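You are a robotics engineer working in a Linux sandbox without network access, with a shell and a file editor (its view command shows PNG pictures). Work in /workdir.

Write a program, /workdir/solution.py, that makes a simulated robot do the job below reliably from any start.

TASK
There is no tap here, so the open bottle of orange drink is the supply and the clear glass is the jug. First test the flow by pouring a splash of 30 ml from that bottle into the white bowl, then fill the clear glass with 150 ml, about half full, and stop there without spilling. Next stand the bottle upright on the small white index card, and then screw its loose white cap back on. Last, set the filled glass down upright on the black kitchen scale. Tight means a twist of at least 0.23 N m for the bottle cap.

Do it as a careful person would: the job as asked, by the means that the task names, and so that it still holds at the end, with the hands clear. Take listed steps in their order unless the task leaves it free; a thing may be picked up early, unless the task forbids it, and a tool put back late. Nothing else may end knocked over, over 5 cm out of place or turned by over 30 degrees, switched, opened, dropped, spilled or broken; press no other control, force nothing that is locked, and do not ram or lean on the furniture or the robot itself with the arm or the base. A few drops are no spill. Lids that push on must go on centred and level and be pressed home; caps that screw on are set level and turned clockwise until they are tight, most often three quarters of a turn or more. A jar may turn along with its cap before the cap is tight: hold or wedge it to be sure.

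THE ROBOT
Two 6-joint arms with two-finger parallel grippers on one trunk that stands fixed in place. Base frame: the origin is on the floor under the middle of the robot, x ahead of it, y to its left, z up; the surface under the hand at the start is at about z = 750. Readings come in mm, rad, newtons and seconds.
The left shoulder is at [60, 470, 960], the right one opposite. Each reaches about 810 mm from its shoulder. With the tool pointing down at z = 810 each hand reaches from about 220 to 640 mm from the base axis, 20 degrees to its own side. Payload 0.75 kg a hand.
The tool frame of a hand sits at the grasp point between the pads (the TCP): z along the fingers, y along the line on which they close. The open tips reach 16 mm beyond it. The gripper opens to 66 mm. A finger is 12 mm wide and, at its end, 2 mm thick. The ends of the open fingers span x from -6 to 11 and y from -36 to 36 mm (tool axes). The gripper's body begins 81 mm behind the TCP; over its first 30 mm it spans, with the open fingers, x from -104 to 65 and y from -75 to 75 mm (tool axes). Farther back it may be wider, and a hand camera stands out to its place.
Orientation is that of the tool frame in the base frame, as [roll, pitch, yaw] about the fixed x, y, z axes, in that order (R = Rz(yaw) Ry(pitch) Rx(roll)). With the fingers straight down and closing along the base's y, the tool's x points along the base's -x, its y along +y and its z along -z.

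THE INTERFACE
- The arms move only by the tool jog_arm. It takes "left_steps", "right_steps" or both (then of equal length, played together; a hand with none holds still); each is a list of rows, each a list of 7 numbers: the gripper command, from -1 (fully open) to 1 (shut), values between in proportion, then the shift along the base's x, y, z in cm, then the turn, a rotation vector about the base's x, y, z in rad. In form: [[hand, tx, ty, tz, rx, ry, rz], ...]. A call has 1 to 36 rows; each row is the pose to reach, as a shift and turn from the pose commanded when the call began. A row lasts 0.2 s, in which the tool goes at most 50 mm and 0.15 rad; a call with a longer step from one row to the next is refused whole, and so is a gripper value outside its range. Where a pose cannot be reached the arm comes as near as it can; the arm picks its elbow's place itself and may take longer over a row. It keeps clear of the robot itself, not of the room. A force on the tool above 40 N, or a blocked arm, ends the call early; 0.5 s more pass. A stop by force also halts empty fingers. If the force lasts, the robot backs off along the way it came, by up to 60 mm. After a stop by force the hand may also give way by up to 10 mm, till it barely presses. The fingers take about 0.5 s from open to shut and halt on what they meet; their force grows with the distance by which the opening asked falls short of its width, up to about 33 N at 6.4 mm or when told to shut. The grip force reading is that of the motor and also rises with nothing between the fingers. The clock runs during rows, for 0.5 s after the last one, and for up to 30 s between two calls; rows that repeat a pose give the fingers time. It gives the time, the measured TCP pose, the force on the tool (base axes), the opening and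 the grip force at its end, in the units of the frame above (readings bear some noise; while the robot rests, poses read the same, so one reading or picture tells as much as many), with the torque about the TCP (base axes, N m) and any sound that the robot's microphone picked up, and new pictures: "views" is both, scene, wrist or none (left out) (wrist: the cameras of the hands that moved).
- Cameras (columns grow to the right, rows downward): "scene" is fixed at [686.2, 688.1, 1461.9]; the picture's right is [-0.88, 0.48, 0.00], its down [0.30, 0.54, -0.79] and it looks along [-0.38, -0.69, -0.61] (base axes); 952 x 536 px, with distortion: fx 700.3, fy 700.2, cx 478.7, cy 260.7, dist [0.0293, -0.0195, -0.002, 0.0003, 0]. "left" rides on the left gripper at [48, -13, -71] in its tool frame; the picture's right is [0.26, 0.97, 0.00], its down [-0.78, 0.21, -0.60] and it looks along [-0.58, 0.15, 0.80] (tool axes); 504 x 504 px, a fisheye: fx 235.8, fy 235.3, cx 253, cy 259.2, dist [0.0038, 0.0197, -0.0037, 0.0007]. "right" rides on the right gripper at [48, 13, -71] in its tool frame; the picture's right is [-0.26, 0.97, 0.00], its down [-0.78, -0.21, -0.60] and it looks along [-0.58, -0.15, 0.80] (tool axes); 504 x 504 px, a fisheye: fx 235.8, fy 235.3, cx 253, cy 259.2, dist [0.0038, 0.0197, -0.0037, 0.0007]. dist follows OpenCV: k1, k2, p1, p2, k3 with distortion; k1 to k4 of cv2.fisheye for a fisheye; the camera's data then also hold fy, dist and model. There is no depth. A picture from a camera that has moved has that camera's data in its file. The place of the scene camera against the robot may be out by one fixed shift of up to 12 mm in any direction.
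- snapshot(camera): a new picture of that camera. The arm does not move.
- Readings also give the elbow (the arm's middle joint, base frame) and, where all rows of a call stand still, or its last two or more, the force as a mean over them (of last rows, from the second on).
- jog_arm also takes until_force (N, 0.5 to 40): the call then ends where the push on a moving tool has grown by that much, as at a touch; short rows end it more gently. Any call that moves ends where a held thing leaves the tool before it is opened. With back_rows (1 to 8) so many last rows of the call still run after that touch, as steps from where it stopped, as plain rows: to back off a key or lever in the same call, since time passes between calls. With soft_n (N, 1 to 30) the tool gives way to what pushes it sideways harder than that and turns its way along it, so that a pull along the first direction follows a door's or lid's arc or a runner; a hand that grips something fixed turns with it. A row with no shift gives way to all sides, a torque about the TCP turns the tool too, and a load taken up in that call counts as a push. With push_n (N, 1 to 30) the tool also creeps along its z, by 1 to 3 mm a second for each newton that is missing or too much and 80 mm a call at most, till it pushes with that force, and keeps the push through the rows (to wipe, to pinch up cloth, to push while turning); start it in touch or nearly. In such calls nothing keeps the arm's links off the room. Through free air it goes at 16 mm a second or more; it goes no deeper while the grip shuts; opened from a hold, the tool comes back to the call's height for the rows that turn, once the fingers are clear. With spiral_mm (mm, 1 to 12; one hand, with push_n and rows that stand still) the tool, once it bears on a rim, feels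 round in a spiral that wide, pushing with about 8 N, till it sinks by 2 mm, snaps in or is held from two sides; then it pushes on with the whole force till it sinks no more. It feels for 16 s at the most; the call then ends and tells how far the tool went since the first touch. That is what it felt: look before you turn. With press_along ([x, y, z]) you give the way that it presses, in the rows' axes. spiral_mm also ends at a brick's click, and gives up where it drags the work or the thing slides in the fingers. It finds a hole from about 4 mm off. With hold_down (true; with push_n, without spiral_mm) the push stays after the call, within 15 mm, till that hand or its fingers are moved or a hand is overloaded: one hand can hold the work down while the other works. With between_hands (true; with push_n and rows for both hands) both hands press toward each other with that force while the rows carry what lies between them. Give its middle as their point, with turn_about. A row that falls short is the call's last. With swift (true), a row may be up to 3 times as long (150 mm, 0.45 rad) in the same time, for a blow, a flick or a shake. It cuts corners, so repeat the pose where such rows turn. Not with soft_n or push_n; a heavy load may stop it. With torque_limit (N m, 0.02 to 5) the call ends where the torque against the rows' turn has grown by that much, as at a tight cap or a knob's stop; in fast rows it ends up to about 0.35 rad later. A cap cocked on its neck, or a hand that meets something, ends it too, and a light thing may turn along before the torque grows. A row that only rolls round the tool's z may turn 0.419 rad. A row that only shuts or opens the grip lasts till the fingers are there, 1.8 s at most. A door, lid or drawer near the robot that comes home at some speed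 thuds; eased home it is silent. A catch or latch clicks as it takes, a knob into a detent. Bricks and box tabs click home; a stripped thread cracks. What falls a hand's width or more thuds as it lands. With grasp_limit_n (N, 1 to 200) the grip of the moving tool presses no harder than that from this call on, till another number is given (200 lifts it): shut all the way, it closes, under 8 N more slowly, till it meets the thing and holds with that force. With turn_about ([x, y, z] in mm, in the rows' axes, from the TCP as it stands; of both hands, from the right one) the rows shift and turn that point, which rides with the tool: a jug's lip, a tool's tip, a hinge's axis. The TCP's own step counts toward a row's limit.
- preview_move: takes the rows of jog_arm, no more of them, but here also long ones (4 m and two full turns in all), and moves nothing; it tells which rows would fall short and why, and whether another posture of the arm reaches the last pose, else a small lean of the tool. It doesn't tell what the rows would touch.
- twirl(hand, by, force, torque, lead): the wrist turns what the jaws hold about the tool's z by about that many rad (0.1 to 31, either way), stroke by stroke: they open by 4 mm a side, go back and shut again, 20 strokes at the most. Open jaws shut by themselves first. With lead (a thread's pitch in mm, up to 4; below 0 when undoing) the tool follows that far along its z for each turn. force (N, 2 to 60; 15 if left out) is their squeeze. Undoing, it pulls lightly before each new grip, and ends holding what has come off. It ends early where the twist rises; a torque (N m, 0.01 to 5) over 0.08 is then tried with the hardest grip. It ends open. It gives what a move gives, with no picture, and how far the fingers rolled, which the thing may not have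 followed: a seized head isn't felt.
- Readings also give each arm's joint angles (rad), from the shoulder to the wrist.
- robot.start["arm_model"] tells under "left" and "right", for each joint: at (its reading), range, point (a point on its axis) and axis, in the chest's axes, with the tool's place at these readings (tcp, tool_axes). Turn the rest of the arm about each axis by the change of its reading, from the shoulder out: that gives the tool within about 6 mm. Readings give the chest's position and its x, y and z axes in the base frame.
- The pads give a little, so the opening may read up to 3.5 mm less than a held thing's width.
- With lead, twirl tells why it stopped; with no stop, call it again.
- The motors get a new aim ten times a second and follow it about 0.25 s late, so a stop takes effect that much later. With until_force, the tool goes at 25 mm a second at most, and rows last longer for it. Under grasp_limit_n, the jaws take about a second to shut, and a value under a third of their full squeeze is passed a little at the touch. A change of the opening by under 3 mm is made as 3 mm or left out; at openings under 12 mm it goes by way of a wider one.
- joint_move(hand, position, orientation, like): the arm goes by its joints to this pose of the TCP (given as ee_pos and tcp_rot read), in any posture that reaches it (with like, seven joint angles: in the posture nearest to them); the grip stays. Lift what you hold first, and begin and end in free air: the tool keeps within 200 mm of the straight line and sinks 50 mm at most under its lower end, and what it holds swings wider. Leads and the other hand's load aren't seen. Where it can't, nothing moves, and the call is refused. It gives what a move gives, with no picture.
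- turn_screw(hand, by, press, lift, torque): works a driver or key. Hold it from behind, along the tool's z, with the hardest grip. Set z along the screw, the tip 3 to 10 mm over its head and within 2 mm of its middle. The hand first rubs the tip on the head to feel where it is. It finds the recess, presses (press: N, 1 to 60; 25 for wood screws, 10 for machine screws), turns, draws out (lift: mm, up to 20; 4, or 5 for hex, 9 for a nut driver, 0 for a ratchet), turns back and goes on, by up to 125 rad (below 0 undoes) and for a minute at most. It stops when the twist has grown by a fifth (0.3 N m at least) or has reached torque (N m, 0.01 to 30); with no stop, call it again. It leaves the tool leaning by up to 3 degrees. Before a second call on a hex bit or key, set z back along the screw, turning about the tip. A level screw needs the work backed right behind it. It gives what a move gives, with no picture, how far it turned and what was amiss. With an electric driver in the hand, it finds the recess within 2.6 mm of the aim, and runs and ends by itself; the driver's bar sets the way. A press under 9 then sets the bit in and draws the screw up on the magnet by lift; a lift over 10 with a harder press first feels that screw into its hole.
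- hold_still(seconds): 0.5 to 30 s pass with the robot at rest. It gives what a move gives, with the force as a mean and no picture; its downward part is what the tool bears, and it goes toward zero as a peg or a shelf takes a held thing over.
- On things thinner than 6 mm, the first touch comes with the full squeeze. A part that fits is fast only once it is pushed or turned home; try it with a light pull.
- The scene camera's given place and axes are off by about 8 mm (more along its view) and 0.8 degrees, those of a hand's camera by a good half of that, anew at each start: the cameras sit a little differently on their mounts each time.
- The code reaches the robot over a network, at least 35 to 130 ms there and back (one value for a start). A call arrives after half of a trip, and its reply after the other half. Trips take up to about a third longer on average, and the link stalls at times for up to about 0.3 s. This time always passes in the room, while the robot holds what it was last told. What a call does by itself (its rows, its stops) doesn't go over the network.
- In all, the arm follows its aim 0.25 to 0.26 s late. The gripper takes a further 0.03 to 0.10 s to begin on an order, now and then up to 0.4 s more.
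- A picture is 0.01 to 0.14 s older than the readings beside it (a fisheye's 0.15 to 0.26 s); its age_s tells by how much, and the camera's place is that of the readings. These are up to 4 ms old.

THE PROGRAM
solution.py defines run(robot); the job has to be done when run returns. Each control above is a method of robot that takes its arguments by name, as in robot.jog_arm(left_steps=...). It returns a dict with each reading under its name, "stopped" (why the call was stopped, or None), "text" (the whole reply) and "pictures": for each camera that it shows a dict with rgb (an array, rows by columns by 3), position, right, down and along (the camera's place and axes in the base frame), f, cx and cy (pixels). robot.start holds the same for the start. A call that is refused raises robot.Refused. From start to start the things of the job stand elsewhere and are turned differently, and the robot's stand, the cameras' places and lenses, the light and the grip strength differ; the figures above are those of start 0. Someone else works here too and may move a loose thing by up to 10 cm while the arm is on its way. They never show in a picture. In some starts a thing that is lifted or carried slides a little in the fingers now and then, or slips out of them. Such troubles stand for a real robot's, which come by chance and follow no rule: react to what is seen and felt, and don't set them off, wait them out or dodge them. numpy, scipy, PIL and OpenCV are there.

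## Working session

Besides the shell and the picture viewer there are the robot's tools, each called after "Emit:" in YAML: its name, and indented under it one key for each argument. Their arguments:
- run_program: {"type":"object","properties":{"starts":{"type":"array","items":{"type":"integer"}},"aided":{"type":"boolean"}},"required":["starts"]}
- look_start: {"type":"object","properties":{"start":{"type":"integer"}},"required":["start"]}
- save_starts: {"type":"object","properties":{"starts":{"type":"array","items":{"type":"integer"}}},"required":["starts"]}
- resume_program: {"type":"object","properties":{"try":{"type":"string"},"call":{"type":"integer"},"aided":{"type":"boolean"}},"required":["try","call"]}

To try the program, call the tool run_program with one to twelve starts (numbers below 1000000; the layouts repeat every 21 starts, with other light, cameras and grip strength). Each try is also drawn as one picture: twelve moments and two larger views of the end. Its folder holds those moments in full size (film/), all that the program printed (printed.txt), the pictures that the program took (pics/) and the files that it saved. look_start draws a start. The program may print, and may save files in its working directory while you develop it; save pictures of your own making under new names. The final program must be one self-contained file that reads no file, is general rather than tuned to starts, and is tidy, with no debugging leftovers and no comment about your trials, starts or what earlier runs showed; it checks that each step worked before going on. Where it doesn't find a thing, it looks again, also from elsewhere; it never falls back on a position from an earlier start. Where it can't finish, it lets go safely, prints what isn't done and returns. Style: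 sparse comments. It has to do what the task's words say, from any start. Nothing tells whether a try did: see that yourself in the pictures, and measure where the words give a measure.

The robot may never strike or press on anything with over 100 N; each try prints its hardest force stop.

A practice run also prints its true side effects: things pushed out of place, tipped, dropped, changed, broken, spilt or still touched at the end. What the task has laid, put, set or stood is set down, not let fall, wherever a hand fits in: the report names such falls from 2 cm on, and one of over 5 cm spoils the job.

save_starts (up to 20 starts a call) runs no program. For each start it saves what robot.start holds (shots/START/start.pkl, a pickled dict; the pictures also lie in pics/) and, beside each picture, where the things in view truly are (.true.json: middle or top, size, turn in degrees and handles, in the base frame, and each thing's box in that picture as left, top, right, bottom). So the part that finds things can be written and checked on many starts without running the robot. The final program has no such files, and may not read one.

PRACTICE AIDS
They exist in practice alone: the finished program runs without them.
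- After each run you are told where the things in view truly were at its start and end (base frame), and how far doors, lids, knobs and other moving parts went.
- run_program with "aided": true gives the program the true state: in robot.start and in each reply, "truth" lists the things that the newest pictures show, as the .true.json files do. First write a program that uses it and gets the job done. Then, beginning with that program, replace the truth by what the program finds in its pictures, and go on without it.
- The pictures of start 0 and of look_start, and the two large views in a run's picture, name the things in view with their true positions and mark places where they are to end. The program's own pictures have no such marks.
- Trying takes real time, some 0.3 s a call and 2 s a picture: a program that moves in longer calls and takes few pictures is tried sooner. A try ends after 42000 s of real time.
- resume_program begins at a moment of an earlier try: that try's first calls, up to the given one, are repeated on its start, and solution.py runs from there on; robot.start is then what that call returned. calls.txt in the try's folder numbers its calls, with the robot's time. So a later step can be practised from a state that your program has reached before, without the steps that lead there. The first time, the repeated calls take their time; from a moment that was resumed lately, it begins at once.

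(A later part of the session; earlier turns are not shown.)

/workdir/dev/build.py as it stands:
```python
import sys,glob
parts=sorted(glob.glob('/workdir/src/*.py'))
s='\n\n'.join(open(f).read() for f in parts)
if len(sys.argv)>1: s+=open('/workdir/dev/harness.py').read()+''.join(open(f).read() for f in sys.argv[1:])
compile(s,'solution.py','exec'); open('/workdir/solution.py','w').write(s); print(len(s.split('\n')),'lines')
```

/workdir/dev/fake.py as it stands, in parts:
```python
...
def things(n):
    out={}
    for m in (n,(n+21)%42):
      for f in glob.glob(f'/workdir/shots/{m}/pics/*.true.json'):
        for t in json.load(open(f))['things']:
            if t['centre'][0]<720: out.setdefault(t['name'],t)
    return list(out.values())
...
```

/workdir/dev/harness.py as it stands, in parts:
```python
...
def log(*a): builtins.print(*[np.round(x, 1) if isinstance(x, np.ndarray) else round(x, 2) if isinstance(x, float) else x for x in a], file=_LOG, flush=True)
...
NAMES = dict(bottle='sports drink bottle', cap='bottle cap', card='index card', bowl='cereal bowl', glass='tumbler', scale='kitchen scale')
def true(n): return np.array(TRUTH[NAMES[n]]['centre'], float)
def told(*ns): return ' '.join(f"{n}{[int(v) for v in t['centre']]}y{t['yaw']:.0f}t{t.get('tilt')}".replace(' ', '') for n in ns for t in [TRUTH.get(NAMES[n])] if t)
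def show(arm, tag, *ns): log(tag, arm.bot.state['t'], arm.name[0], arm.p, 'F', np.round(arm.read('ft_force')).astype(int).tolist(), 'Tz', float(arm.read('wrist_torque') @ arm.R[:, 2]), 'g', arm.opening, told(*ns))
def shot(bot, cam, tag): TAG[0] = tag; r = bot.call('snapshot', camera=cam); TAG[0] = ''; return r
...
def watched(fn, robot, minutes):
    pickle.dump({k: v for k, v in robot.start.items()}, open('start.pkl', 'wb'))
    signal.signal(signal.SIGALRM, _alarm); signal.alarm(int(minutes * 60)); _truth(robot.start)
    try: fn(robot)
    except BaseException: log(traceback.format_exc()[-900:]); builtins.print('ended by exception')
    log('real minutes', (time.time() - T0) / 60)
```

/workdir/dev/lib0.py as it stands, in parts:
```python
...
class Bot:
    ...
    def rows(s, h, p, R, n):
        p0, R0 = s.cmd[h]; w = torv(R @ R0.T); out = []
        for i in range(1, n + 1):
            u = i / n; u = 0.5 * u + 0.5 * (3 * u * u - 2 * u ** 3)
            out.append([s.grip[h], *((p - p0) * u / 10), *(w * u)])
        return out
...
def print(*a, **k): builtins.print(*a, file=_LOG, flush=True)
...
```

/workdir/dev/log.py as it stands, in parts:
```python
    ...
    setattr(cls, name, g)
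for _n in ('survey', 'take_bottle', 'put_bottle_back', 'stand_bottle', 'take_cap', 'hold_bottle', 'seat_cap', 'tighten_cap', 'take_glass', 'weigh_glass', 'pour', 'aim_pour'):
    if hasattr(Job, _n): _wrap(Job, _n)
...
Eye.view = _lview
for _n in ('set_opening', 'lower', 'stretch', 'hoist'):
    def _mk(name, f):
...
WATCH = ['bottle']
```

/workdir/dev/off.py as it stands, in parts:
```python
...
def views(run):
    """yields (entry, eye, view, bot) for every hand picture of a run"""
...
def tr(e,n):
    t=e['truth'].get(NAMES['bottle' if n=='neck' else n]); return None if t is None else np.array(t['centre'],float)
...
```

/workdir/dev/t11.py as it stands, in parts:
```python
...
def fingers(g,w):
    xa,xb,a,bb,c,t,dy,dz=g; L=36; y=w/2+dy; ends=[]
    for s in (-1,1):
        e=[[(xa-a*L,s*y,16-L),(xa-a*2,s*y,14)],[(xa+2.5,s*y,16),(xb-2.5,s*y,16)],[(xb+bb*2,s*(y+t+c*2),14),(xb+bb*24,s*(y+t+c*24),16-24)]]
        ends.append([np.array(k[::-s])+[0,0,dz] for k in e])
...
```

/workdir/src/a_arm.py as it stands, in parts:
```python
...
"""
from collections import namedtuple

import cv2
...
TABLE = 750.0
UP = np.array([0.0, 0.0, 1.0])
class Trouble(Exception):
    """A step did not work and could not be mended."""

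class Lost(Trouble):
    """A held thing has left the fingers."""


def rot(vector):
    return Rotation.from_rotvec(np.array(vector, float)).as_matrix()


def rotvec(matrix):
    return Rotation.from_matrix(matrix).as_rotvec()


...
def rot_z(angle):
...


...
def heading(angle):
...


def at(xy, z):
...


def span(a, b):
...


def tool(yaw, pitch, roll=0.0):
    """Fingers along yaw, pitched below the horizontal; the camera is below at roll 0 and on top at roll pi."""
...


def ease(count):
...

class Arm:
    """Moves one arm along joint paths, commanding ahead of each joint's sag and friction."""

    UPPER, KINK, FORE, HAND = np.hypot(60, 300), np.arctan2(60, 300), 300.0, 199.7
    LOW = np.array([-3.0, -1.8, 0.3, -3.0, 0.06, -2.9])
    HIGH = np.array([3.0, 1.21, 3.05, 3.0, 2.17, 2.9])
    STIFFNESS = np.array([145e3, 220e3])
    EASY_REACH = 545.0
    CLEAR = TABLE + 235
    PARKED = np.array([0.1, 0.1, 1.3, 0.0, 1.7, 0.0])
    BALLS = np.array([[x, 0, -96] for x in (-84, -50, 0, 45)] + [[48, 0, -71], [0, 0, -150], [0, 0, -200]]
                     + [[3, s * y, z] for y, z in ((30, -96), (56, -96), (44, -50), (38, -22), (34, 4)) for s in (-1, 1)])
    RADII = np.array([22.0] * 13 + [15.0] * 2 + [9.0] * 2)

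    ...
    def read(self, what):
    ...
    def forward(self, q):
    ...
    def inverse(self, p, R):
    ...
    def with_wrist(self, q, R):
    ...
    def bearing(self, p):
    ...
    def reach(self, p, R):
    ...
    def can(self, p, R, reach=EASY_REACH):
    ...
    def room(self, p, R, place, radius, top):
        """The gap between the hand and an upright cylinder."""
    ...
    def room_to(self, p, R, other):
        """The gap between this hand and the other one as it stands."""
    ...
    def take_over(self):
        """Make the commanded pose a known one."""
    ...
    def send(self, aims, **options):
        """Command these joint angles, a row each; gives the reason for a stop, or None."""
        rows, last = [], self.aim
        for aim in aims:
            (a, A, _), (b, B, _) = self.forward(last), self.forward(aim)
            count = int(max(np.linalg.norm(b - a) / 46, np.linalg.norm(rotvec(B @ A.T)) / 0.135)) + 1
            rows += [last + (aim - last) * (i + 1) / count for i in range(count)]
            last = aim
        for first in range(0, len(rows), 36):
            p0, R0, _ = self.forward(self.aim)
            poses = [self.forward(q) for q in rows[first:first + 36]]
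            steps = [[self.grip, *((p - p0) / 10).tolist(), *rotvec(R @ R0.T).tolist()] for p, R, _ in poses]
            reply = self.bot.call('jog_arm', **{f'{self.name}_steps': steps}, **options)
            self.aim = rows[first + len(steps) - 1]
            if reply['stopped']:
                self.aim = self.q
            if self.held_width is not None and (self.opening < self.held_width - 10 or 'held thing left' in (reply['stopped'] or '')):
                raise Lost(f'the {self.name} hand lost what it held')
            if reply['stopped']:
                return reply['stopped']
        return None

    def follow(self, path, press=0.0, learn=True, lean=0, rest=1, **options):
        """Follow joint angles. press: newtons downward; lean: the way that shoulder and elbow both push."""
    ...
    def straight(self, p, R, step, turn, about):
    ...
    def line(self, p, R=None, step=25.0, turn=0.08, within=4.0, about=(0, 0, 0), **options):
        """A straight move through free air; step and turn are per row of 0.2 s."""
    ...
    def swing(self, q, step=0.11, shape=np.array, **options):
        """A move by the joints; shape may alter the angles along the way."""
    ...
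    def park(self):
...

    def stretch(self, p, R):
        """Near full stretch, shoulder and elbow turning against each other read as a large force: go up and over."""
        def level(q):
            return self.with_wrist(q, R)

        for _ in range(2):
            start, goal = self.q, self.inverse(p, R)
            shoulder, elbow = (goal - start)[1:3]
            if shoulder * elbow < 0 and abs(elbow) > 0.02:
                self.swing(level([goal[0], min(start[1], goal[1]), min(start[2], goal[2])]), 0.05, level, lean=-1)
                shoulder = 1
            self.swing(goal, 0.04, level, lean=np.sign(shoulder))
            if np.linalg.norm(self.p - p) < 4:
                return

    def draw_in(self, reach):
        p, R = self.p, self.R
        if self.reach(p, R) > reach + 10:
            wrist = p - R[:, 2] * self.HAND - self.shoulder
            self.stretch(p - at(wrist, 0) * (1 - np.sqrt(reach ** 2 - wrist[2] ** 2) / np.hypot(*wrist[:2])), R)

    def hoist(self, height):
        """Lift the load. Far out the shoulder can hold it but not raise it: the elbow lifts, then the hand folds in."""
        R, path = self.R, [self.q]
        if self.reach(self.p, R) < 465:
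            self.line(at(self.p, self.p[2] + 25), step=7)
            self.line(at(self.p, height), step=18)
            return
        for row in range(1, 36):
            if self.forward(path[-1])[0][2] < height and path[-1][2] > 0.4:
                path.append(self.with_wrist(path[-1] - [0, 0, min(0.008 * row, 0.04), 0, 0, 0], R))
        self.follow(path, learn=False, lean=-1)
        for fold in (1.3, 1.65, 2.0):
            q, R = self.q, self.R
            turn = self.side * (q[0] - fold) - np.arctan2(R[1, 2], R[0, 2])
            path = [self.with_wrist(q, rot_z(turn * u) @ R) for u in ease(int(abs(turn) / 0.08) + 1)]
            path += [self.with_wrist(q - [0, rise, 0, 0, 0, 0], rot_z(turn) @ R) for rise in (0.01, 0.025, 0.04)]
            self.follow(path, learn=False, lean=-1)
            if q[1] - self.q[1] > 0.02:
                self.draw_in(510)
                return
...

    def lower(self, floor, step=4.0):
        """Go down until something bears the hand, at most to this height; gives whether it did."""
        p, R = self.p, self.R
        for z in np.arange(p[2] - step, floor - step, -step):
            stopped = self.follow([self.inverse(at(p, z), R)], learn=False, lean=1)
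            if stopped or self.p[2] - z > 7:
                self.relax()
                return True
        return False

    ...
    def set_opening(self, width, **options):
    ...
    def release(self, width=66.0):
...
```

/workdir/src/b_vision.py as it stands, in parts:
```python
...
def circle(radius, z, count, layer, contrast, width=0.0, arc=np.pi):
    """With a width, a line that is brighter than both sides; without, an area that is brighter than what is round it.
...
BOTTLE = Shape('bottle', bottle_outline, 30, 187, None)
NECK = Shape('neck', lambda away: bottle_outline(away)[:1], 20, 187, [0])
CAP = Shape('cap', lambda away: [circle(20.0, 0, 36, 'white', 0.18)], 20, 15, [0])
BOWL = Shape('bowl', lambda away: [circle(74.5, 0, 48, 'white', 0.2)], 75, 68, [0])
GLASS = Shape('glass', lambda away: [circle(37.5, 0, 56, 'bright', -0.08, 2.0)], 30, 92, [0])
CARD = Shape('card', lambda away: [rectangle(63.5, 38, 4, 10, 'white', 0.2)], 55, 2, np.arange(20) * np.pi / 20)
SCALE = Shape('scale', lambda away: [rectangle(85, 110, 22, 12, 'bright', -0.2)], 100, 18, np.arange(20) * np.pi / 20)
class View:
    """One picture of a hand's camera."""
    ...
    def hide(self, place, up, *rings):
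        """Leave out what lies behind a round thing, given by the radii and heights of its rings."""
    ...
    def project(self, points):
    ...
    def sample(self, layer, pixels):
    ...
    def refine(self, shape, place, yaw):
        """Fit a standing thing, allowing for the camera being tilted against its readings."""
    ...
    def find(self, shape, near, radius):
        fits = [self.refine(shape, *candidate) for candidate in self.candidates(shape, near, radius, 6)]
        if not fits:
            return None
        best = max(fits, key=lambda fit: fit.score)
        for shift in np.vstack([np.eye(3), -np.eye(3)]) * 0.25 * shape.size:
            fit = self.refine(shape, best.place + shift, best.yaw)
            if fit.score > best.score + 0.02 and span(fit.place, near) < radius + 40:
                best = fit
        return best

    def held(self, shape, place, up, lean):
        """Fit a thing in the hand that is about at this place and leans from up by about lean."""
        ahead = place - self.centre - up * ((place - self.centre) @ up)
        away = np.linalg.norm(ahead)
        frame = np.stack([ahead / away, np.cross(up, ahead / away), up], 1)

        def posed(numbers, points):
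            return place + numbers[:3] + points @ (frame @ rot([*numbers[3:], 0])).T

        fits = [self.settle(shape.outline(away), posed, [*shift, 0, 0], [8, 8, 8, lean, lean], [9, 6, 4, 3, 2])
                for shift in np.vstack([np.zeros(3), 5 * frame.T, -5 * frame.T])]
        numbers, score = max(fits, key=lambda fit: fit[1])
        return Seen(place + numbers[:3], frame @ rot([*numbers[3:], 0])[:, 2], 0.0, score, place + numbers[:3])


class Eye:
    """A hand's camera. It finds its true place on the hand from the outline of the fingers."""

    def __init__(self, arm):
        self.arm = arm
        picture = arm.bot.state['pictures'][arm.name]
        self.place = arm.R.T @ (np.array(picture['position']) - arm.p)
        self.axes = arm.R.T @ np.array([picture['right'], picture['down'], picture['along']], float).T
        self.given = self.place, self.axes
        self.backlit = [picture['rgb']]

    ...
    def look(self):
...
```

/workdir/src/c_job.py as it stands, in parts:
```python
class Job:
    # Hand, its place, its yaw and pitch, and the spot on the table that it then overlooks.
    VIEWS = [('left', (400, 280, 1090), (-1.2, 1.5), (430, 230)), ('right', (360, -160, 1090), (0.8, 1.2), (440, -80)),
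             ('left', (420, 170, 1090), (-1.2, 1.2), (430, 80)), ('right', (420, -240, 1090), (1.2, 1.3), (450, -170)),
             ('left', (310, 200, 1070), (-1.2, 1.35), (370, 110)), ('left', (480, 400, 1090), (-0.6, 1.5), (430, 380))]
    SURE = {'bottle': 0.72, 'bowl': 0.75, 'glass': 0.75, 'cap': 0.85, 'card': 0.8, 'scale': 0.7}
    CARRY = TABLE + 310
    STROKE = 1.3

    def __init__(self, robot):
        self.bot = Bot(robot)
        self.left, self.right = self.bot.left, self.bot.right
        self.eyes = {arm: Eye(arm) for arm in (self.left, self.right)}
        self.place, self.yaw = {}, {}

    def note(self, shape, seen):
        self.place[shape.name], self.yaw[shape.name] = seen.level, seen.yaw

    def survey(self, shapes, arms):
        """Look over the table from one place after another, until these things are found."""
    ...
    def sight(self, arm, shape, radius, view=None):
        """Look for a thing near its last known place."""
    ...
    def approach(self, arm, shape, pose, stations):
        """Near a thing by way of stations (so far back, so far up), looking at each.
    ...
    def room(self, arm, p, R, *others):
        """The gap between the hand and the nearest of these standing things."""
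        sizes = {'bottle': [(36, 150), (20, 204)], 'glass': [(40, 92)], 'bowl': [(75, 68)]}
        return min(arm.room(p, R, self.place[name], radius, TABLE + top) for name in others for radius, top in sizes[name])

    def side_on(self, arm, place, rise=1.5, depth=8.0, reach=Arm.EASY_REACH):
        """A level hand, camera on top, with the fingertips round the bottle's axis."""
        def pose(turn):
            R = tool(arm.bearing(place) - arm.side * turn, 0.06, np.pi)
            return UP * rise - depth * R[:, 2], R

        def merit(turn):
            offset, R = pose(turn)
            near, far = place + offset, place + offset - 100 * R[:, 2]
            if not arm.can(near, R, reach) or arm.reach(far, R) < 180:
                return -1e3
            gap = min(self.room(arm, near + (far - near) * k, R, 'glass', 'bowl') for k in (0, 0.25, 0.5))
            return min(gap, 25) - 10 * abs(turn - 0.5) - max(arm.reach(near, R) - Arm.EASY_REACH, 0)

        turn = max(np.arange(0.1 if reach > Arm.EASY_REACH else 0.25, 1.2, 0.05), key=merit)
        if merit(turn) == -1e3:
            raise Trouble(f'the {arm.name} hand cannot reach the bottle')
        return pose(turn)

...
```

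View /workdir/tmp/s.png

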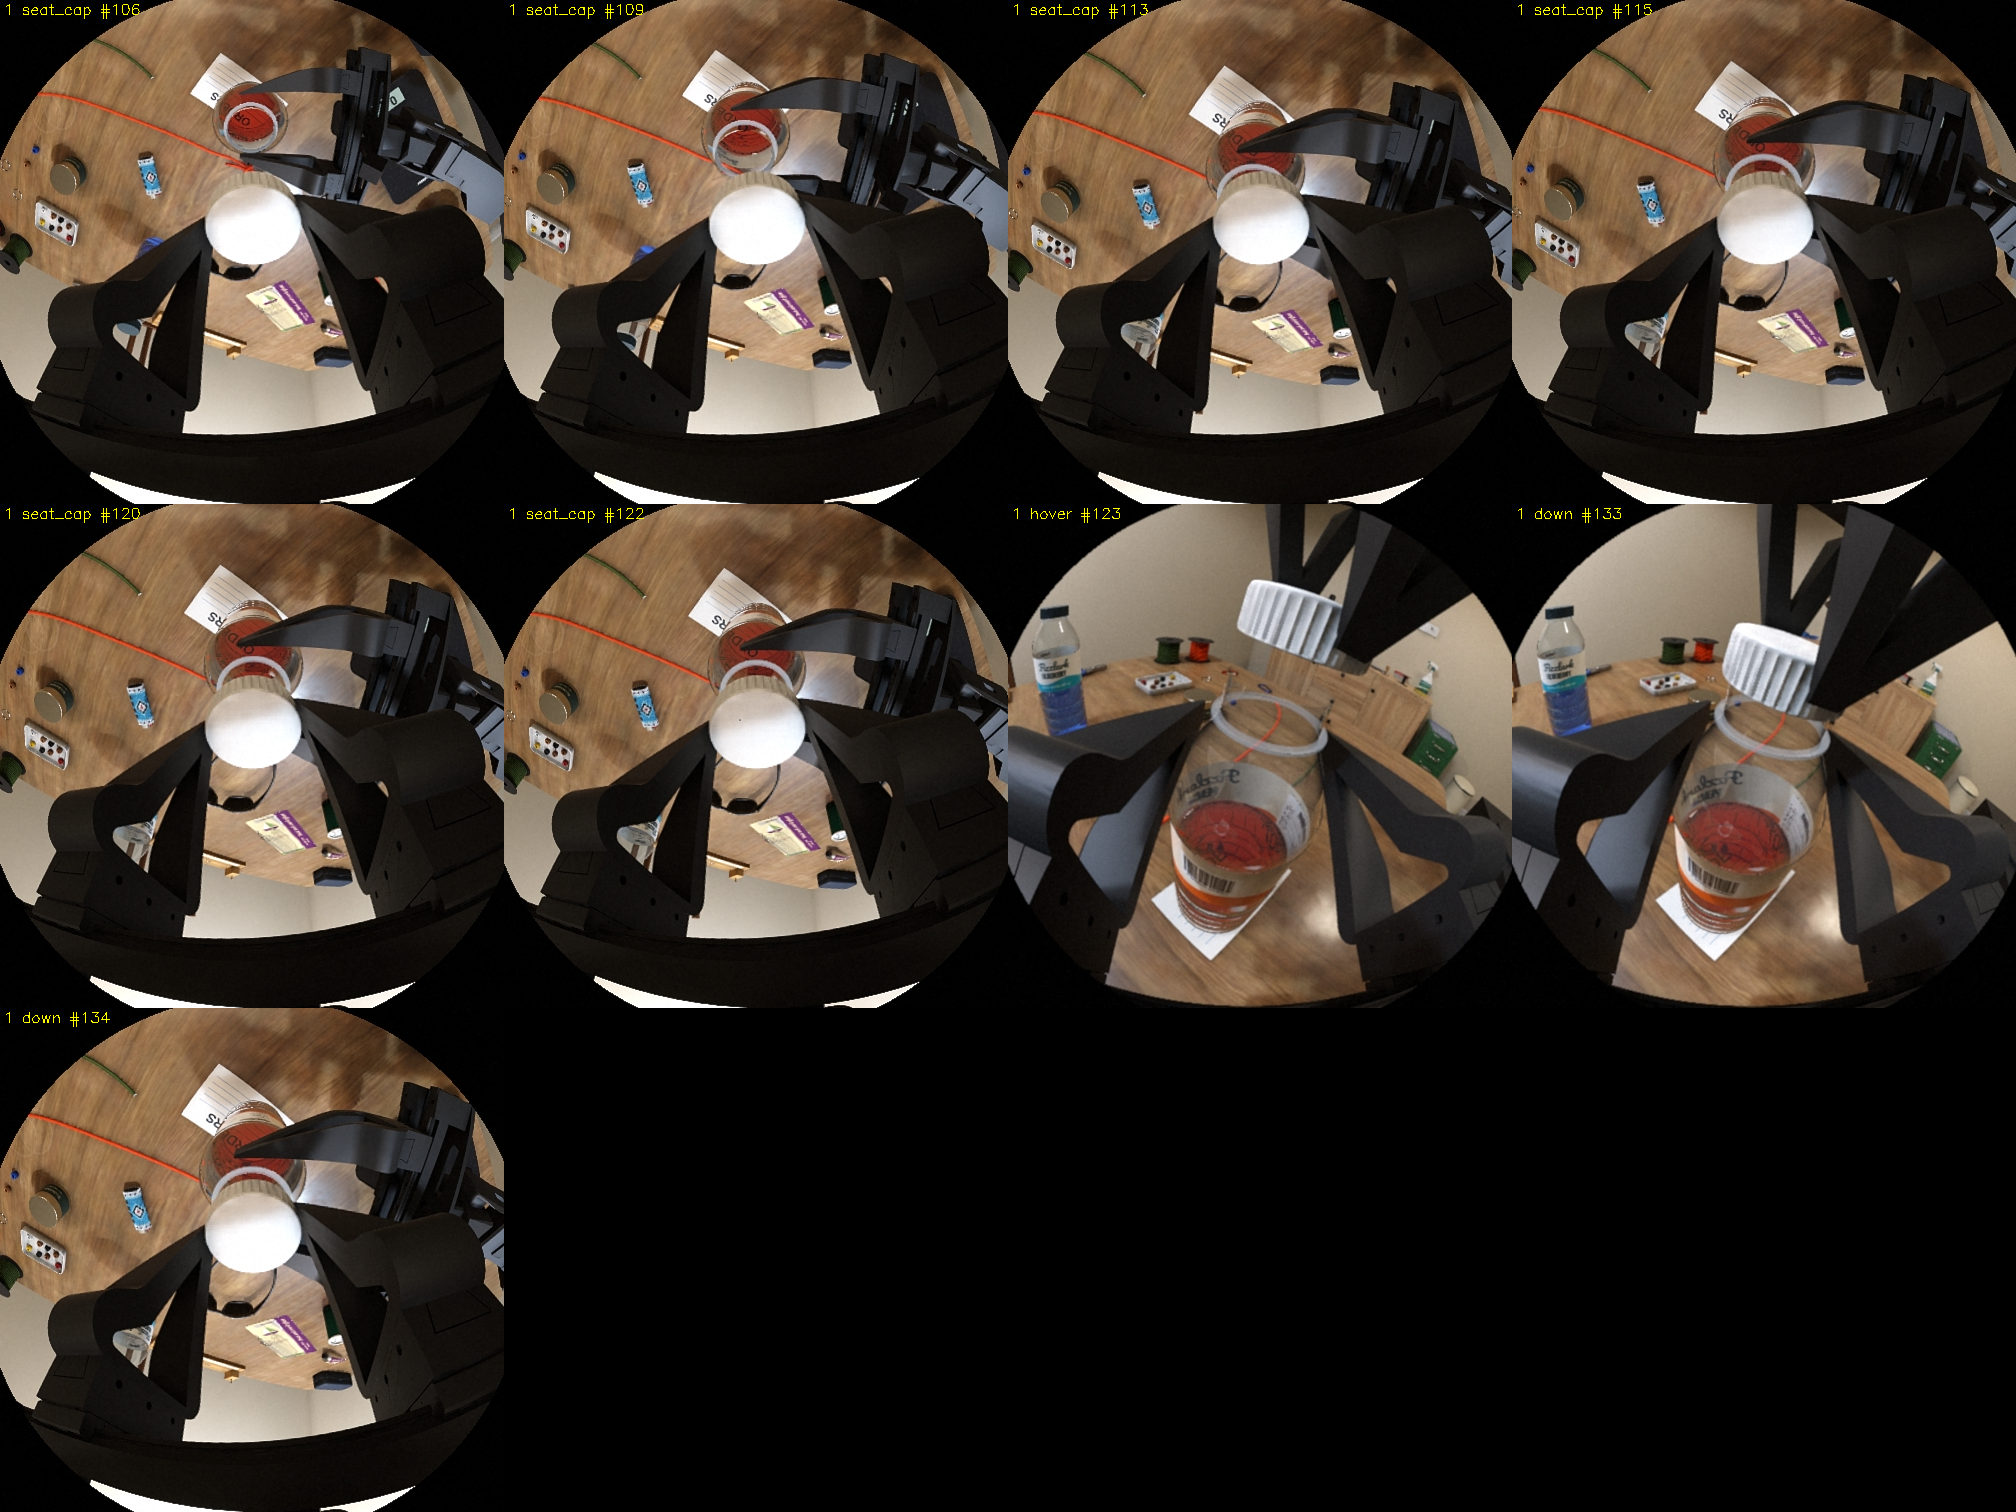

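```bash
cd /workdir
python3 - <<'E'
import re
s=open('/workdir/src/a_arm.py').read()
s=s.replace('''from collections import namedtuple
''','''import re
from collections import namedtuple
''')
s=s.replace('''class Lost(Trouble):
    """A held thing has left the fingers."""
''','''class Lost(Trouble):
    """A held thing has left the fingers."""


class Slid(Trouble):
    """A held thing has slid so far that it has to be gripped anew."""
''')
s=s.replace('''            self.aim = rows[first + len(steps) - 1]
            if reply['stopped']:
                self.aim = self.q
            if self.held_width is not None and (self.opening < self.held_width - 10 or 'held thing left' in (reply['stopped'] or '')):
                raise Lost(f'the {self.name} hand lost what it held')
            if reply['stopped']:
                return reply['stopped']
        return None
''','''            stopped = reply['stopped']
            short = reply.get(f'{self.name} hand out of reach, approached as far as the arm can') or ''
            done = int(re.findall(r'row (\\d+)', short)[-1]) if 'would meet' in short else len(steps)
            self.aim = self.q if stopped else rows[first + done - 1]
            self.check_hold(stopped or '')
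            if stopped or done < len(steps):
                return stopped or short
        return None

    def check_hold(self, stopped):
        if self.held_width is None:
            return
        if 'held thing left' in stopped or self.opening < self.held_width - 10:
            raise Lost(f'the {self.name} hand lost what it held')
        if self.opening < self.held_width - 1.8:
            self.held_width = self.opening
            raise Slid(f'what the {self.name} hand holds has slid')
''')
a=s.index('    def stretch(self, p, R):'); b=s.index('    def lower(self, floor')
s=s[:a]+'''    def stretch(self, p, R):
        """Near full stretch, shoulder and elbow turning against each other read as a large force: go up and over."""
        def level(q):
            return self.with_wrist(q, R)

        for _ in range(2):
            start, goal = self.q, self.inverse(p, R)
            goal = level(np.minimum(goal, self.HIGH))
            shoulder, elbow = (goal - start)[1:3]
            if shoulder * elbow < 0 and abs(elbow) > 0.02:
                over = level([goal[0], min(start[1], goal[1]), min(start[2], goal[2])])
                self.swing(over, 0.05, level, lean=-1)
                if np.abs(self.q - over).max() > 0.07:
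                    raise Trouble(f'the {self.name} arm does not rise')
                shoulder = 1
            self.swing(goal, 0.04, level, lean=np.sign(shoulder))
            if np.linalg.norm(self.p - self.forward(goal)[0]) < 4:
                return

    def draw_in(self, reach, height=None):
        p, R = at(self.p, height or self.p[2]), self.R
        if self.reach(p, R) > reach + 10:
            wrist = p - R[:, 2] * self.HAND - self.shoulder
            self.stretch(p - at(wrist, 0) * (1 - np.sqrt(reach ** 2 - wrist[2] ** 2) / np.hypot(*wrist[:2])), R)
        elif height:
            self.line(p, step=18)

    def burden(self, q):
        """The shoulder's work, as a distance. Beyond about 590 it can hold the load but not raise it."""
        p, R, _ = self.forward(q)
        return (p - R[:, 2] * (self.HAND - 98) - self.shoulder) @ heading(self.side * q[0]) + 39 * (self.load - 2.8)

    def pick_up(self, rise):
        """Lift by the elbow, which is strong enough at any distance."""
        R, top, path = self.R, self.p[2] + rise, [self.q]
        for row in range(1, 30):
            if self.forward(path[-1])[0][2] < top:
                path.append(self.with_wrist(path[-1] - [0, 0, min(0.005 * row, 0.02), 0, 0, 0], R))
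        self.follow(path, learn=False, lean=-1)

    def folded(self, turn, bearing):
        """The joint angles with the hand turned outward by so much and the TCP on this bearing."""
        q = self.with_wrist(self.q, rot_z(-self.side * turn) @ self.R)
        return q + [self.side * (bearing - self.bearing(self.forward(q)[0])), 0, 0, 0, 0, 0]

    def hoist(self, height, room):
        """Raise a load that hangs clear of the table, folding the hand in where the shoulder needs that.

        room(p) tells how free a place on the way is.
        """
        for limit in (572, 545, 520):
            start = self.bearing(self.p)
            turn = next((turn for turn in np.arange(0, 1.6, 0.1) if self.burden(self.folded(turn, start)) < limit), 1.6)
            if turn:
                ways = [[self.folded(turn * u, start + aside * u) for u in ease(int(turn / 0.07) + 1)]
                        for aside in sorted(np.arange(-0.3, 0.31, 0.05), key=abs)]
                self.follow(max(ways, key=lambda way: sum(room(self.forward(q)[0]) for q in way)), learn=False, lean=-1)
            q, R = self.q, self.R
            self.follow([self.with_wrist(q - [0, rise, 0, 0, 0, 0], R) for rise in (0.01, 0.025, 0.04, 0.05)], learn=False, lean=-1)
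            if q[1] - self.q[1] > 0.028:
                self.draw_in(505, height)
                return
        raise Trouble(f'the {self.name} arm cannot raise the load')

'''+s[b:]
s=s.replace("HIGH = np.array([3.0, 1.21, 3.05, 3.0, 2.17, 2.9])","HIGH = np.array([3.0, 1.215, 3.05, 3.0, 2.17, 2.9])")
open('/workdir/src/a_arm.py','w').write(s)

s=open('/workdir/src/b_vision.py').read()
s=s.replace('''        if not fits:
            return None
        best = max(fits, key=lambda fit: fit.score)
        for shift in np.vstack([np.eye(3), -np.eye(3)]) * 0.25 * shape.size:
            fit = self.refine(shape, best.place + shift, best.yaw)
            if fit.score > best.score + 0.02 and span(fit.place, near) < radius + 40:
                best = fit
        return best
''','''        return self.polish(shape, max(fits, key=lambda fit: fit.score), near, radius + 40) if fits else None

    def polish(self, shape, best, near, radius):
        for shift in np.vstack([np.eye(3), -np.eye(3)]) * 0.25 * shape.size:
            fit = self.refine(shape, best.place + shift, best.yaw)
            if fit.score > best.score + 0.02 and span(fit.place, near) < radius:
                best = fit
        return best
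''')
s=s.replace('''for shift in np.vstack([np.zeros(3), 5 * frame.T, -5 * frame.T])]''','''for shift in np.vstack([np.zeros(3), 5 * frame.T, -5 * frame.T, -10 * up, -15 * up])]''')
s=s.replace('''

class Eye:''','''
    def cap_height(self, ring, up):
        """How far the cap's top is above the ring, seen from the side, and how clearly."""
        ahead = ring - self.centre - up * ((ring - self.centre) @ up)
        ahead /= np.linalg.norm(ahead)
        side = circle(20.3, 0, 24, 'white', 0.2, arc=1.2).points @ np.stack([ahead, np.cross(up, ahead), up])
        heights = np.arange(3, 55, 0.25)
        white = self.sample(self.layers['white'], self.project(ring + side + heights[:, None, None] * up))
        white = np.sort(white, 1)[:, 12:].mean(1)
        tops = np.arange(20, 45, 0.25)
        band = [np.interp(tops - depth, heights, white) for depth in (16.8, 16, 14, 13, 9, 5)]
        steps = np.min(band[2:], 0) / np.max(band[:2], 0)
        return tops[np.argmax(steps)], steps.max()


class Eye:''')
s+='''

class Hold:
    """How a round thing sits in a hand: the middle of its top ring and its axis, in the tool's frame."""

    def __init__(self, eye, shape, place, up):
        arm = self.arm = eye.arm
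        self.eye, self.shape, self.origin = eye, shape, (arm.p, arm.R)
        self.point, self.axis = arm.R.T @ (place - arm.p) * [1, 0, 1], arm.R.T @ up
        self.seen = self.inspect()
        self.first, self.up = self.point, arm.R @ self.axis

    @property
    def place(self):
        return self.arm.p + self.arm.R @ self.point

    @property
    def slide(self):
        return float((self.first - self.point) @ self.axis)

    def inspect(self, view=None):
        arm = self.arm
        seen = (view or self.eye.look()).held(self.shape, self.place, arm.R @ self.axis, 0.08 if self.shape is BOTTLE else 0.03)
        if seen.score > 0.42:
            self.point, self.axis = arm.R.T @ (seen.place - arm.p), arm.R.T @ seen.up
        return seen.score > 0.42

    def upright(self, R):
        """The orientation near this one in which the thing is as upright as it stood."""
        turn = rotvec(R @ self.origin[1].T)[2]
        return Rotation.align_vectors([rot_z(turn) @ self.up], [R @ self.axis])[0].as_matrix() @ R
'''
open('/workdir/src/b_vision.py','w').write(s)
E
cat > tmp/q.py <<'E'
exec(open('/workdir/dev/off.py').read())
ring=None
for e,eye,v,b in views('017_start1'):
    if eye.arm.name=='left' and e['i']>90:
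        a=eye.arm; s=v.held(BOTTLE,np.array([484,-178,941.]),UP,0.05)
        print(e['i'],e['tag'],s.score,s.place,np.degrees(s.up),v.cap_height(s.place,s.up),tr(e,'cap')[2]+7.5-tr(e,'bottle')[2]-85)
E
python3 tmp/q.py
```

```text
94 hold_bottle 0.8456994162665473 [ 488.1  -178.12  940.12] [-1.69  0.25 57.27] (np.float64(33.25), np.float64(1.117942902201635)) 159.5
97 hold_bottle 0.8639354705810547 [ 487.07 -177.8   942.18] [-1.03  0.12 57.29] (np.float64(43.25), np.float64(1.055172330279068)) 159.5
100 hold_bottle 0.8237794240315756 [ 483.42 -179.25  941.54] [-0.66 -0.3  57.29] (np.float64(40.25), np.float64(1.2341098938851143)) 159.5
102 hold_bottle 0.8256838056776259 [ 483.98 -178.3   941.32] [-0.64 -0.02 57.29] (np.float64(41.25), np.float64(1.2299406892908442)) 158.5
123 hover 0.7542773848729776 [ 484.45 -179.07  942.14] [-0.45  0.95 57.29] (np.float64(44.0), np.float64(1.8569677616433784)) 45.5
133 down 0.6607991973986335 [ 484.61 -178.42  942.27] [-0.46  1.55 57.27] (np.float64(29.75), np.float64(1.878832501093494)) 31.5
```

```bash
cd /workdir && python3 - <<'E'
s=open('/workdir/src/b_vision.py').read()
s=s.replace("arm.R.T @ (place - arm.p) * [1, 0, 1], arm.R.T @ up","arm.R.T @ (place - arm.p), arm.R.T @ up")
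s=s.replace('''    def upright(self, R):''','''    def view(self, *rings):
        """A new picture without the held thing, whose shape is given as for View.hide."""
        view = self.eye.look()
        self.seen = self.inspect(view)
        return view.hide(self.place, self.arm.R @ self.axis, *rings)

    def upright(self, R):''')
open('/workdir/src/b_vision.py','w').write(s)
s=open('/workdir/src/c_job.py').read()
a=s.index('    def side_on(self')
s=s[:a]
s=s.replace('''    CARRY = TABLE + 310
    STROKE = 1.3
''','''    BODIES = {'bottle': [(36, 150), (20, 204)], 'glass': [(40, 92)], 'bowl': [(75, 68)]}
    BOTTLE_RINGS = (22, 0), (36, -44), (36, -187)
    CARRY = TABLE + 310
    TWIST = 0.4
''')
s=s.replace('''        self.place, self.yaw = {}, {}
''','''        self.place, self.yaw = {}, {}
        self.hold = None
        self.bottle_weight = 2.8
        self.to_left = np.zeros(3)
''')
s=s.replace('''        sizes = {'bottle': [(36, 150), (20, 204)], 'glass': [(40, 92)], 'bowl': [(75, 68)]}
        return min(arm.room(p, R, self.place[name], radius, TABLE + top) for name in others for radius, top in sizes[name])
''','''        return min(arm.room(p, R, self.place[name], radius, TABLE + top) for name in others for radius, top in self.BODIES[name])

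    def gap(self, p, radius, *others):
        """The gap between a thing carried low and the nearest of these standing things, as far as it matters."""
        return min(30, *(span(p, self.place[name]) - radius - self.BODIES[name][0][0] for name in others))
''')
s+='''    def side_on(self, arm, place, rise=1.5, depth=8.0, askew=0.5, others=('glass', 'bowl')):
        """A level hand, camera on top, with the fingertips round the bottle's axis; best turned outward by askew."""
        def pose(turn):
            R = tool(arm.bearing(place) - arm.side * turn, 0.06, np.pi)
            return UP * rise - depth * R[:, 2], R

        def merit(turn):
            offset, R = pose(turn)
            gap = min(self.room(arm, place + offset - back * R[:, 2], R, *others) for back in (0, 25, 50))
            return min(gap, 25) - 10 * abs(turn - askew) - max(arm.reach(place + offset, R) - Arm.EASY_REACH, 0)

        return pose(max(np.arange(askew / 2, 1.2, 0.05), key=merit))

    def from_above(self, arm, p, others, steepest, reach, roll=0.0):
        """The steepest orientation that reaches this point, clear of the standing things."""
        def turned(angles):
            return tool(arm.bearing(p) - arm.side * angles[0], angles[1], roll)

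        def merit(angles):
            R = turned(angles)
            if not (arm.can(p, R, reach) and arm.can(p - R[:, 2] * 110, R)):
                return -1e3
            gap = min(self.room(arm, p - R[:, 2] * back, R, *others) for back in (0, 55, 110))
            return min(gap, 30) + 12 * angles[1] - 5 * abs(angles[0])

        turns = np.arange(0.4 if roll else -1.5, 1.51, 0.15)
        angles = max(((turn, pitch) for turn in turns for pitch in np.arange(steepest, 0.5, -0.07)), key=merit)
        if merit(angles) == -1e3:
            raise Trouble(f'the {arm.name} hand cannot reach {np.round(p).tolist()}')
        return turned(angles)

    def carry(self, arm, take, use):
        """Take a thing and do something with it, gripping anew if it slides in the fingers or slips out."""
        for _ in range(4):
            try:
                try:
                    take(arm)
                    return use()
                except Slid:
                    self.put_back()
            except Lost:
                arm.release()
                arm.line(arm.p + UP * 50)
        raise Trouble('the thing would not stay in the fingers')

    def set_down(self, height):
        """Lower what is held until it stands, which should be at about this height of the hand, and let go."""
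        arm = self.hold.arm
        arm.held_width -= 5
        arm.line(at(arm.p, height + 12), step=14)
        if not arm.lower(height - 35):
            raise Trouble('nothing took the weight of the held thing')
        arm.release(arm.opening + 10)
        if self.hold.shape is GLASS:
            arm.set_opening(30)
            arm.line(arm.p + UP * 50, step=12)
        else:
            arm.set_opening(66)
            arm.line(arm.p - arm.R[:, 2] * 70 + UP * 45)

    def put_back(self):
        hold = self.hold
        p, R = hold.origin
        hold.arm.held_width -= 5
        hold.inspect()
        hold.arm.line(at(p, max(hold.arm.p[2], p[2] + 35)), hold.upright(R), step=20, within=6)
        self.set_down(p[2] + hold.slide)

    def take_bottle(self, arm):
        """Take the bottle by its neck and lift it off the table."""
        for _ in range(4):
            p, R, up = self.approach(arm, BOTTLE, lambda place: self.side_on(arm, place), [(100, 80), (45, 5), (0, 0)])
            if np.linalg.norm(p - arm.p) > 1.5:
                arm.line(p, R, within=2)
            if 33 < arm.set_opening(0) < 43:
                hold = self.hold = Hold(self.eyes[arm], BOTTLE, self.place['bottle'], up)
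                if hold.seen and hold.point[0] > -7 and 1 < hold.point[2] < 11:
                    arm.held_width, arm.load = 34.8, self.bottle_weight
                    arm.pick_up(42)
                    return self.check_bottle()
            arm.release()
            arm.line(arm.p - arm.R[:, 2] * 60)
        raise Trouble('the bottle could not be gripped')

    def check_bottle(self):
        if self.hold.inspect() and (self.hold.point[0] < -9.5 or self.hold.point[2] > 15):
            raise Slid('the bottle has slid')

    def hoist_bottle(self):
        self.hold.arm.hoist(self.CARRY, lambda p: self.gap(p, 36, 'glass', 'bowl'))
        self.check_bottle()

    def return_bottle(self):
        self.put_back()
        if not self.sight(self.left, BOTTLE, 40):
            self.survey([BOTTLE], [self.left])

    def spot_on_card(self):
        """The card's middle, or so far along the card that the left hand can reach the bottle to hold it."""
        card, along = self.place['card'], heading(self.yaw['card'])
        spots = [card + along * shift for shift in sorted(np.arange(-27, 28), key=abs)]
        return min(spots, key=lambda spot: max(span(spot + self.to_left, self.left.shoulder), 797))

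    def stand_bottle(self):
        arm, seen_by_left = self.right, self.place['bottle']

        def over_card(card):
            offset, R = self.side_on(arm, at(card, TABLE + 187))
            return offset + UP * 187, R

        def take(arm):
            self.approach(arm, CARD, over_card, [(70, 50)])
            self.take_bottle(arm)
            if span(seen_by_left, self.place['bottle']) < 40 and span(seen_by_left, self.place['card']) > 70:
                self.to_left = at(seen_by_left - self.place['bottle'], 0)

        for _ in range(3):
            self.carry(arm, take, self.onto_card)
            view = self.eyes[arm].look()
            if self.sight(arm, BOTTLE, 40, view):
                view.hide(self.place['bottle'], UP, *self.BOTTLE_RINGS)
                if self.fit_card(view) and self.on_card():
                    return
        raise Trouble('the bottle does not stand on the card')

    def on_card(self):
        along, across, _ = rot_z(-self.yaw['card']) @ (self.place['bottle'] - self.place['card'])
        return abs(along) < 36 and abs(across) < 14

    def fit_card(self, view):
        """Fit the card near its last known place, though the bottle hides much of it."""
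        place = self.place['card']
        seen = view.polish(CARD, view.refine(CARD, place, self.yaw['card']), place, 30)
        if seen.score > 0.45:
            self.note(CARD, seen)
            return seen

    def onto_card(self):
        arm, hold, spot = self.right, self.hold, self.spot_on_card()
        way = [arm.p + (spot - arm.p) * u for u in np.linspace(0.3, 1, 8)]
        if arm.burden(arm.q) > 565 or min(self.gap(p, 36, 'glass') for p in way) < 12:
            self.hoist_bottle()
        R = hold.upright(self.side_on(arm, at(spot, TABLE + 187))[1])
        arm.line(at(spot - R @ hold.point, arm.p[2]), R, step=18)
        height = hold.origin[0][2] + hold.slide
        for _ in range(3):
            arm.line(at(arm.p, height + 24), step=14)
            seen = self.fit_card(hold.view(*self.BOTTLE_RINGS))
            if not seen:
                raise Slid('the card is no longer there')
            up = arm.R @ hold.axis
            miss = seen.place + self.spot_on_card() - seen.level - hold.place
            miss = at(miss - up * (miss @ up), 0)
            if np.linalg.norm(miss) < 3.5:
                break
            arm.line(arm.p + miss, step=8, within=2.5)
        self.place['bottle'] = hold.place
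        self.set_down(height)

    def cap_pitch(self):
        """The steepest pitch at which the right hand can turn the cap on the bottle."""
        arm, p = self.right, self.place['bottle'] + UP * 28
        for pitch in np.arange(np.pi / 2, 0.55, -0.05):
            if arm.can(p, tool(arm.bearing(p) + 0.75, pitch), 535):
                return pitch
        raise Trouble('the right hand cannot reach the top of the bottle')

    def cap_grip(self, R):
        """From the middle of the cap's top to the hand, with the fingertips 3 mm short of the cap's lower edge."""
        return at(-R @ [5, 0, 10], -12 - (R @ [11, 0, 16])[2])

    def take_cap(self, arm):
        def pose(place):
            R = self.from_above(arm, place, ['bottle', 'glass'], self.cap_pitch(), 535)
            return self.cap_grip(R), R

        for _ in range(4):
            p, R, up = self.approach(arm, CAP, pose, [(110, 0), (25, 10)])
            arm.line(p + UP * 8, R, step=10, within=2)
            arm.line(p, R, step=4, within=2)
            if 36 < arm.set_opening(0) < 44:
                self.hold = Hold(self.eyes[arm], CAP, self.place['cap'], up)
                arm.held_width = arm.opening
                arm.line(arm.p + UP * 25, step=8)
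                return arm.line(arm.p - arm.R[:, 2] * 60)
            arm.release()
            arm.line(arm.p - arm.R[:, 2] * 60)
        raise Trouble('the cap could not be gripped')

    def hold_bottle(self):
        """The left fingertips take the bottle's shoulder, below where the cap will be. Gives how it sits in them."""
        arm, seen_by_right = self.left, self.place['bottle']

        def pose(place):
            return self.side_on(arm, place, -19, max(10, span(place, arm.shoulder) - 788), 0.2)

        self.place['bottle'] = seen_by_right + self.to_left
        back = max(60.0, span(self.place['bottle'], arm.shoulder) - 750)
        p, R, up = self.approach(arm, BOTTLE, pose, [(back + 50, 100), (back, 30)])
        for _ in range(3):
            (arm.stretch if arm.reach(p, R) > arm.EASY_REACH else arm.line)(p, R)
            expected = self.place['bottle']
            if self.sight(arm, BOTTLE, 20):
                p = p + self.place['bottle'] - expected
            if np.linalg.norm(p - arm.p) < 5:
                break
        if not 38 < arm.set_opening(0) < 62:
            raise Trouble('the bottle could not be held')
        steady = Hold(self.eyes[arm], BOTTLE, self.place['bottle'], up)
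        self.place['bottle'] = seen_by_right
        return steady

    def stroke_yaws(self, pitch, steady):
        """The yaws from and to which the right hand can turn the cap beside the left hand."""
        arm, p = self.right, self.place['bottle'] + UP * 28
        for least in (8, 3, -2):
            runs = [[]]
            for yaw in arm.bearing(p) + np.arange(-0.8, 1.1, 0.1):
                R = tool(yaw, pitch)
                if arm.can(p, R) and arm.room_to(steady.place + UP * 24 + self.cap_grip(R), R, self.left) > least:
                    runs[-1].append(yaw)
                else:
                    runs.append([])
            yaws = max(runs, key=len)
            if len(yaws) > 5:
                return yaws[-1], max(yaws[0], yaws[-1] - 1.4)
        raise Trouble('there is no room to turn the cap')

    def cap_height(self, steady):
        view = steady.eye.look()
        steady.inspect(view)
        return view.cap_height(steady.place, self.left.R @ steady.axis)[0]

    def over_neck(self, R):
        """Bring the cap to just above the neck."""
        arm, hold = self.right, self.hold
        ring = self.place['bottle']
        for _ in range(4):
            arm.line(ring + UP * 39 - R @ hold.point, R, step=8, within=1.5)
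            view = hold.view((21, 0), (21, -15))
            up = arm.R @ hold.axis
            seen = view.held(NECK, ring, up, 0.01)
            if seen.score > 0.4:
                ring = seen.place + (up - UP) * 39
            if span(ring, hold.place) < 1.0:
                break

    def seat_cap(self, steady):
        arm, hold = self.right, self.hold
        pitch = np.arcsin(-hold.origin[1][2, 2])
        first, last = self.stroke_yaws(pitch, steady)
        R = hold.upright(tool(last, pitch))
        self.approach(arm, BOTTLE, lambda place: (-R @ [25, 0, 75], R), [(0, 40), (0, 0)])
        for _ in range(4):
            self.over_neck(hold.upright(R))
            above = arm.p
            arm.lower(above[2] - 30, 3.0)
            if self.cap_height(steady) > 26.5:
                arm.send([arm.aim] * 3, push_n=8, spiral_mm=4, press_along=[0, 0, -1])
                arm.aim = arm.q
            if self.cap_height(steady) < 26.5:
                return first - last
            arm.line(above, step=6)
        raise Trouble('the cap did not go onto the neck')

    def tighten_cap(self, stroke):
        """Turn the cap stroke by stroke. The hand's error differs between the two ends of a stroke, so both are measured."""
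        arm, end, final = self.right, self.hold.place, self.right.R
        initial = rot_z(stroke) @ final
        top, shift, turned = end, None, 0.0
        for _ in range(int(9 / stroke) + 3):
            arm.release(58)
            arm.line(arm.p + UP * 18, step=10, within=6)
            arm.line(top + self.cap_grip(initial) + UP * 18, initial, within=3)
            seen = self.eyes[arm].look().held(CAP, top, initial @ self.hold.axis, 0.02)
            top = seen.place if seen.score > 0.5 else top
            shift = end - top if shift is None else shift
            arm.line(top + self.cap_grip(initial), initial, step=6, within=2)
            if not 36 < arm.set_opening(0) < 44:
                continue
            start = arm.R
            path = arm.straight(top + at(shift, -0.5) + self.cap_grip(final), final, 25, 0.05, np.zeros(3))
            stopped = arm.follow(path, press=3.0, torque_limit=self.TWIST)
            gained = -rotvec(arm.R @ start.T)[2]
            turned += gained
            if stopped and gained < 0.3:
                return turned
        raise Trouble('the cap did not get tight')

    def on_rim(self, place):
        """A hand that pinches the glass's wall at one side."""
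        R = self.from_above(self.left, place, ['bottle', 'bowl'], 1.4, 510, np.pi)
        side = np.sign((self.left.shoulder - place) @ R[:, 1])
        return R @ [-5, 38 * side, -6] + UP * 20 * R[2, 2], R

    def take_glass(self, arm):
        self.approach(arm, SCALE, lambda place: self.on_rim(place + UP * 92), [(90, 190)])
        arm.set_opening(30)
        for _ in range(4):
            p, R, up = self.approach(arm, GLASS, self.on_rim, [(90, 60), (0, 45)])
            arm.line(p + UP * 36, R, step=10, within=2.5)
            arm.line(p, R, step=8, within=2.5)
            if arm.set_opening(0) < 12:
                self.hold = Hold(self.eyes[arm], GLASS, self.place['glass'], up)
                arm.held_width, arm.load = 0.0, 3.0
                arm.pick_up(35)
                if self.hold.inspect() and self.hold.slide < 9:
                    return
                self.put_back()
            else:
                arm.release(30)
                arm.line(arm.p + UP * 50, step=12)
        raise Trouble('the glass could not be gripped')

    def onto_scale(self):
        arm, hold = self.left, self.hold
        arm.hoist(hold.origin[0][2] + 60, lambda p: self.gap(p, 80, 'bowl', 'bottle'))
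        for _ in range(3):
            scale, R = self.place['scale'], hold.origin[1]
            R = hold.upright(rot_z(arm.bearing(scale) - arm.bearing(hold.origin[0])) @ R)
            arm.line(at(scale - R @ hold.point, arm.p[2]), R, step=14, turn=0.05)
            if not self.sight(arm, SCALE, 120, hold.view((41, 0), (37, -92))) or span(scale, self.place['scale']) < 15:
                break
        self.place['glass'] = hold.place
        self.set_down(hold.origin[0][2] + 18 + hold.slide)

    def weigh_glass(self):
        self.carry(self.left, self.take_glass, self.onto_scale)
        seen = self.sight(self.left, GLASS._replace(height=110), 40)
        if not seen or span(seen.level, self.place['scale']) > 45:
            raise Trouble('the glass does not stand on the scale')
'''
open('/workdir/src/c_job.py','w').write(s)

s=open('/workdir/dev/log.py').read()
s=s.replace("for _n in ('survey', 'take_bottle', 'put_bottle_back', 'stand_bottle', 'take_cap', 'hold_bottle', 'seat_cap', 'tighten_cap', 'take_glass', 'weigh_glass', 'pour', 'aim_pour'):",
"for _n in ('survey', 'take_bottle', 'hoist_bottle', 'put_back', 'stand_bottle', 'onto_card', 'take_cap', 'hold_bottle', 'seat_cap', 'tighten_cap', 'take_glass', 'onto_scale', 'weigh_glass', 'pour', 'aim_pour'):")
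s=s.replace("('set_opening', 'lower', 'stretch', 'hoist')","('set_opening', 'lower', 'stretch', 'hoist', 'pick_up')")
s+='''
_ch = Job.cap_height
def _lch(self, steady):
    h = _ch(self, steady); log('  cap_height', h, 'true', true('cap') - true('bottle') - [0, 0, 77.5], told('cap')); return h
Job.cap_height = _lch
_fc = Job.fit_card
def _lfc(self, view):
    s = _fc(self, view); log('  fit_card', *([s.score, s.level, np.degrees(s.up[:2])] if s else ['none']), told('bottle', 'card')); return s
Job.fit_card = _lfc
_send = Arm.send
def _lsend(self, aims, **o):
    R0 = self.R; r = _send(self, aims, **o)
    if 'spiral_mm' in o: log('  spiral', self.bot.state['text'][:600].replace('\\n', ' | '))
    if 'torque_limit' in o: show(self, f'stroke {-rotvec(self.R @ R0.T)[2]:.2f} Tv {self.read("wrist_torque")[2]}', 'bottle', 'cap', 'card')
    if r and 'would meet' in r: log('SHORT', TAG[0], r)
    return r
Arm.send = _lsend
'''
open('/workdir/dev/log.py','w').write(s)
E
cat > dev/f2.py <<'E'
def attempt(name, fn):
    try: fn(); return True
    except Trouble: log('FAILED', name, traceback.format_exc()[-700:])
def go(robot):
    j = Job(robot); L, Rr = j.left, j.right
    L.take_over(); Rr.take_over(); Rr.park()
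    j.survey([BOTTLE, BOWL, GLASS], [L, Rr]); log(told(*NAMES))
    def use(): j.hoist_bottle(); show(L, 'lifted', 'bottle', 'glass'); j.return_bottle(); show(L, 'back', 'bottle', 'glass')
    j.carry(L, j.take_bottle, use); L.park()
    j.survey([CARD, CAP], [Rr, L])
    j.stand_bottle(); log('STOOD', told('bottle', 'card'), 'spot', j.spot_on_card() - j.place['card'], 'miss', true('bottle') - true('card') - j.spot_on_card() + j.place['card'], 'L', span(true('bottle'), L.shoulder), 'to_left', j.to_left)
    WATCH[:] = ['bottle', 'cap']
    def cap():
        Rr.park(); steady = j.hold_bottle(); shot(j.bot, 'scene', 's')
        stroke = j.seat_cap(steady); log('SEATED stroke', stroke); shot(j.bot, 'scene', 's')
        log('TURNED', j.tighten_cap(stroke)); j.cap_height(steady)
    attempt('cap', lambda: j.carry(Rr, j.take_cap, cap))
    Rr.release(); Rr.line(Rr.p + UP * 40); Rr.park(); L.release(); L.draw_in(520); L.park()
    WATCH[:] = ['glass']
    j.survey([SCALE], [L, Rr]); j.weigh_glass(); log('WEIGHED', told('glass', 'scale')); L.park()
def run(robot): watched(go, robot, 25)
E
python3 dev/build.py dev/log.py dev/f2.py
```

```text
1252 lines
```

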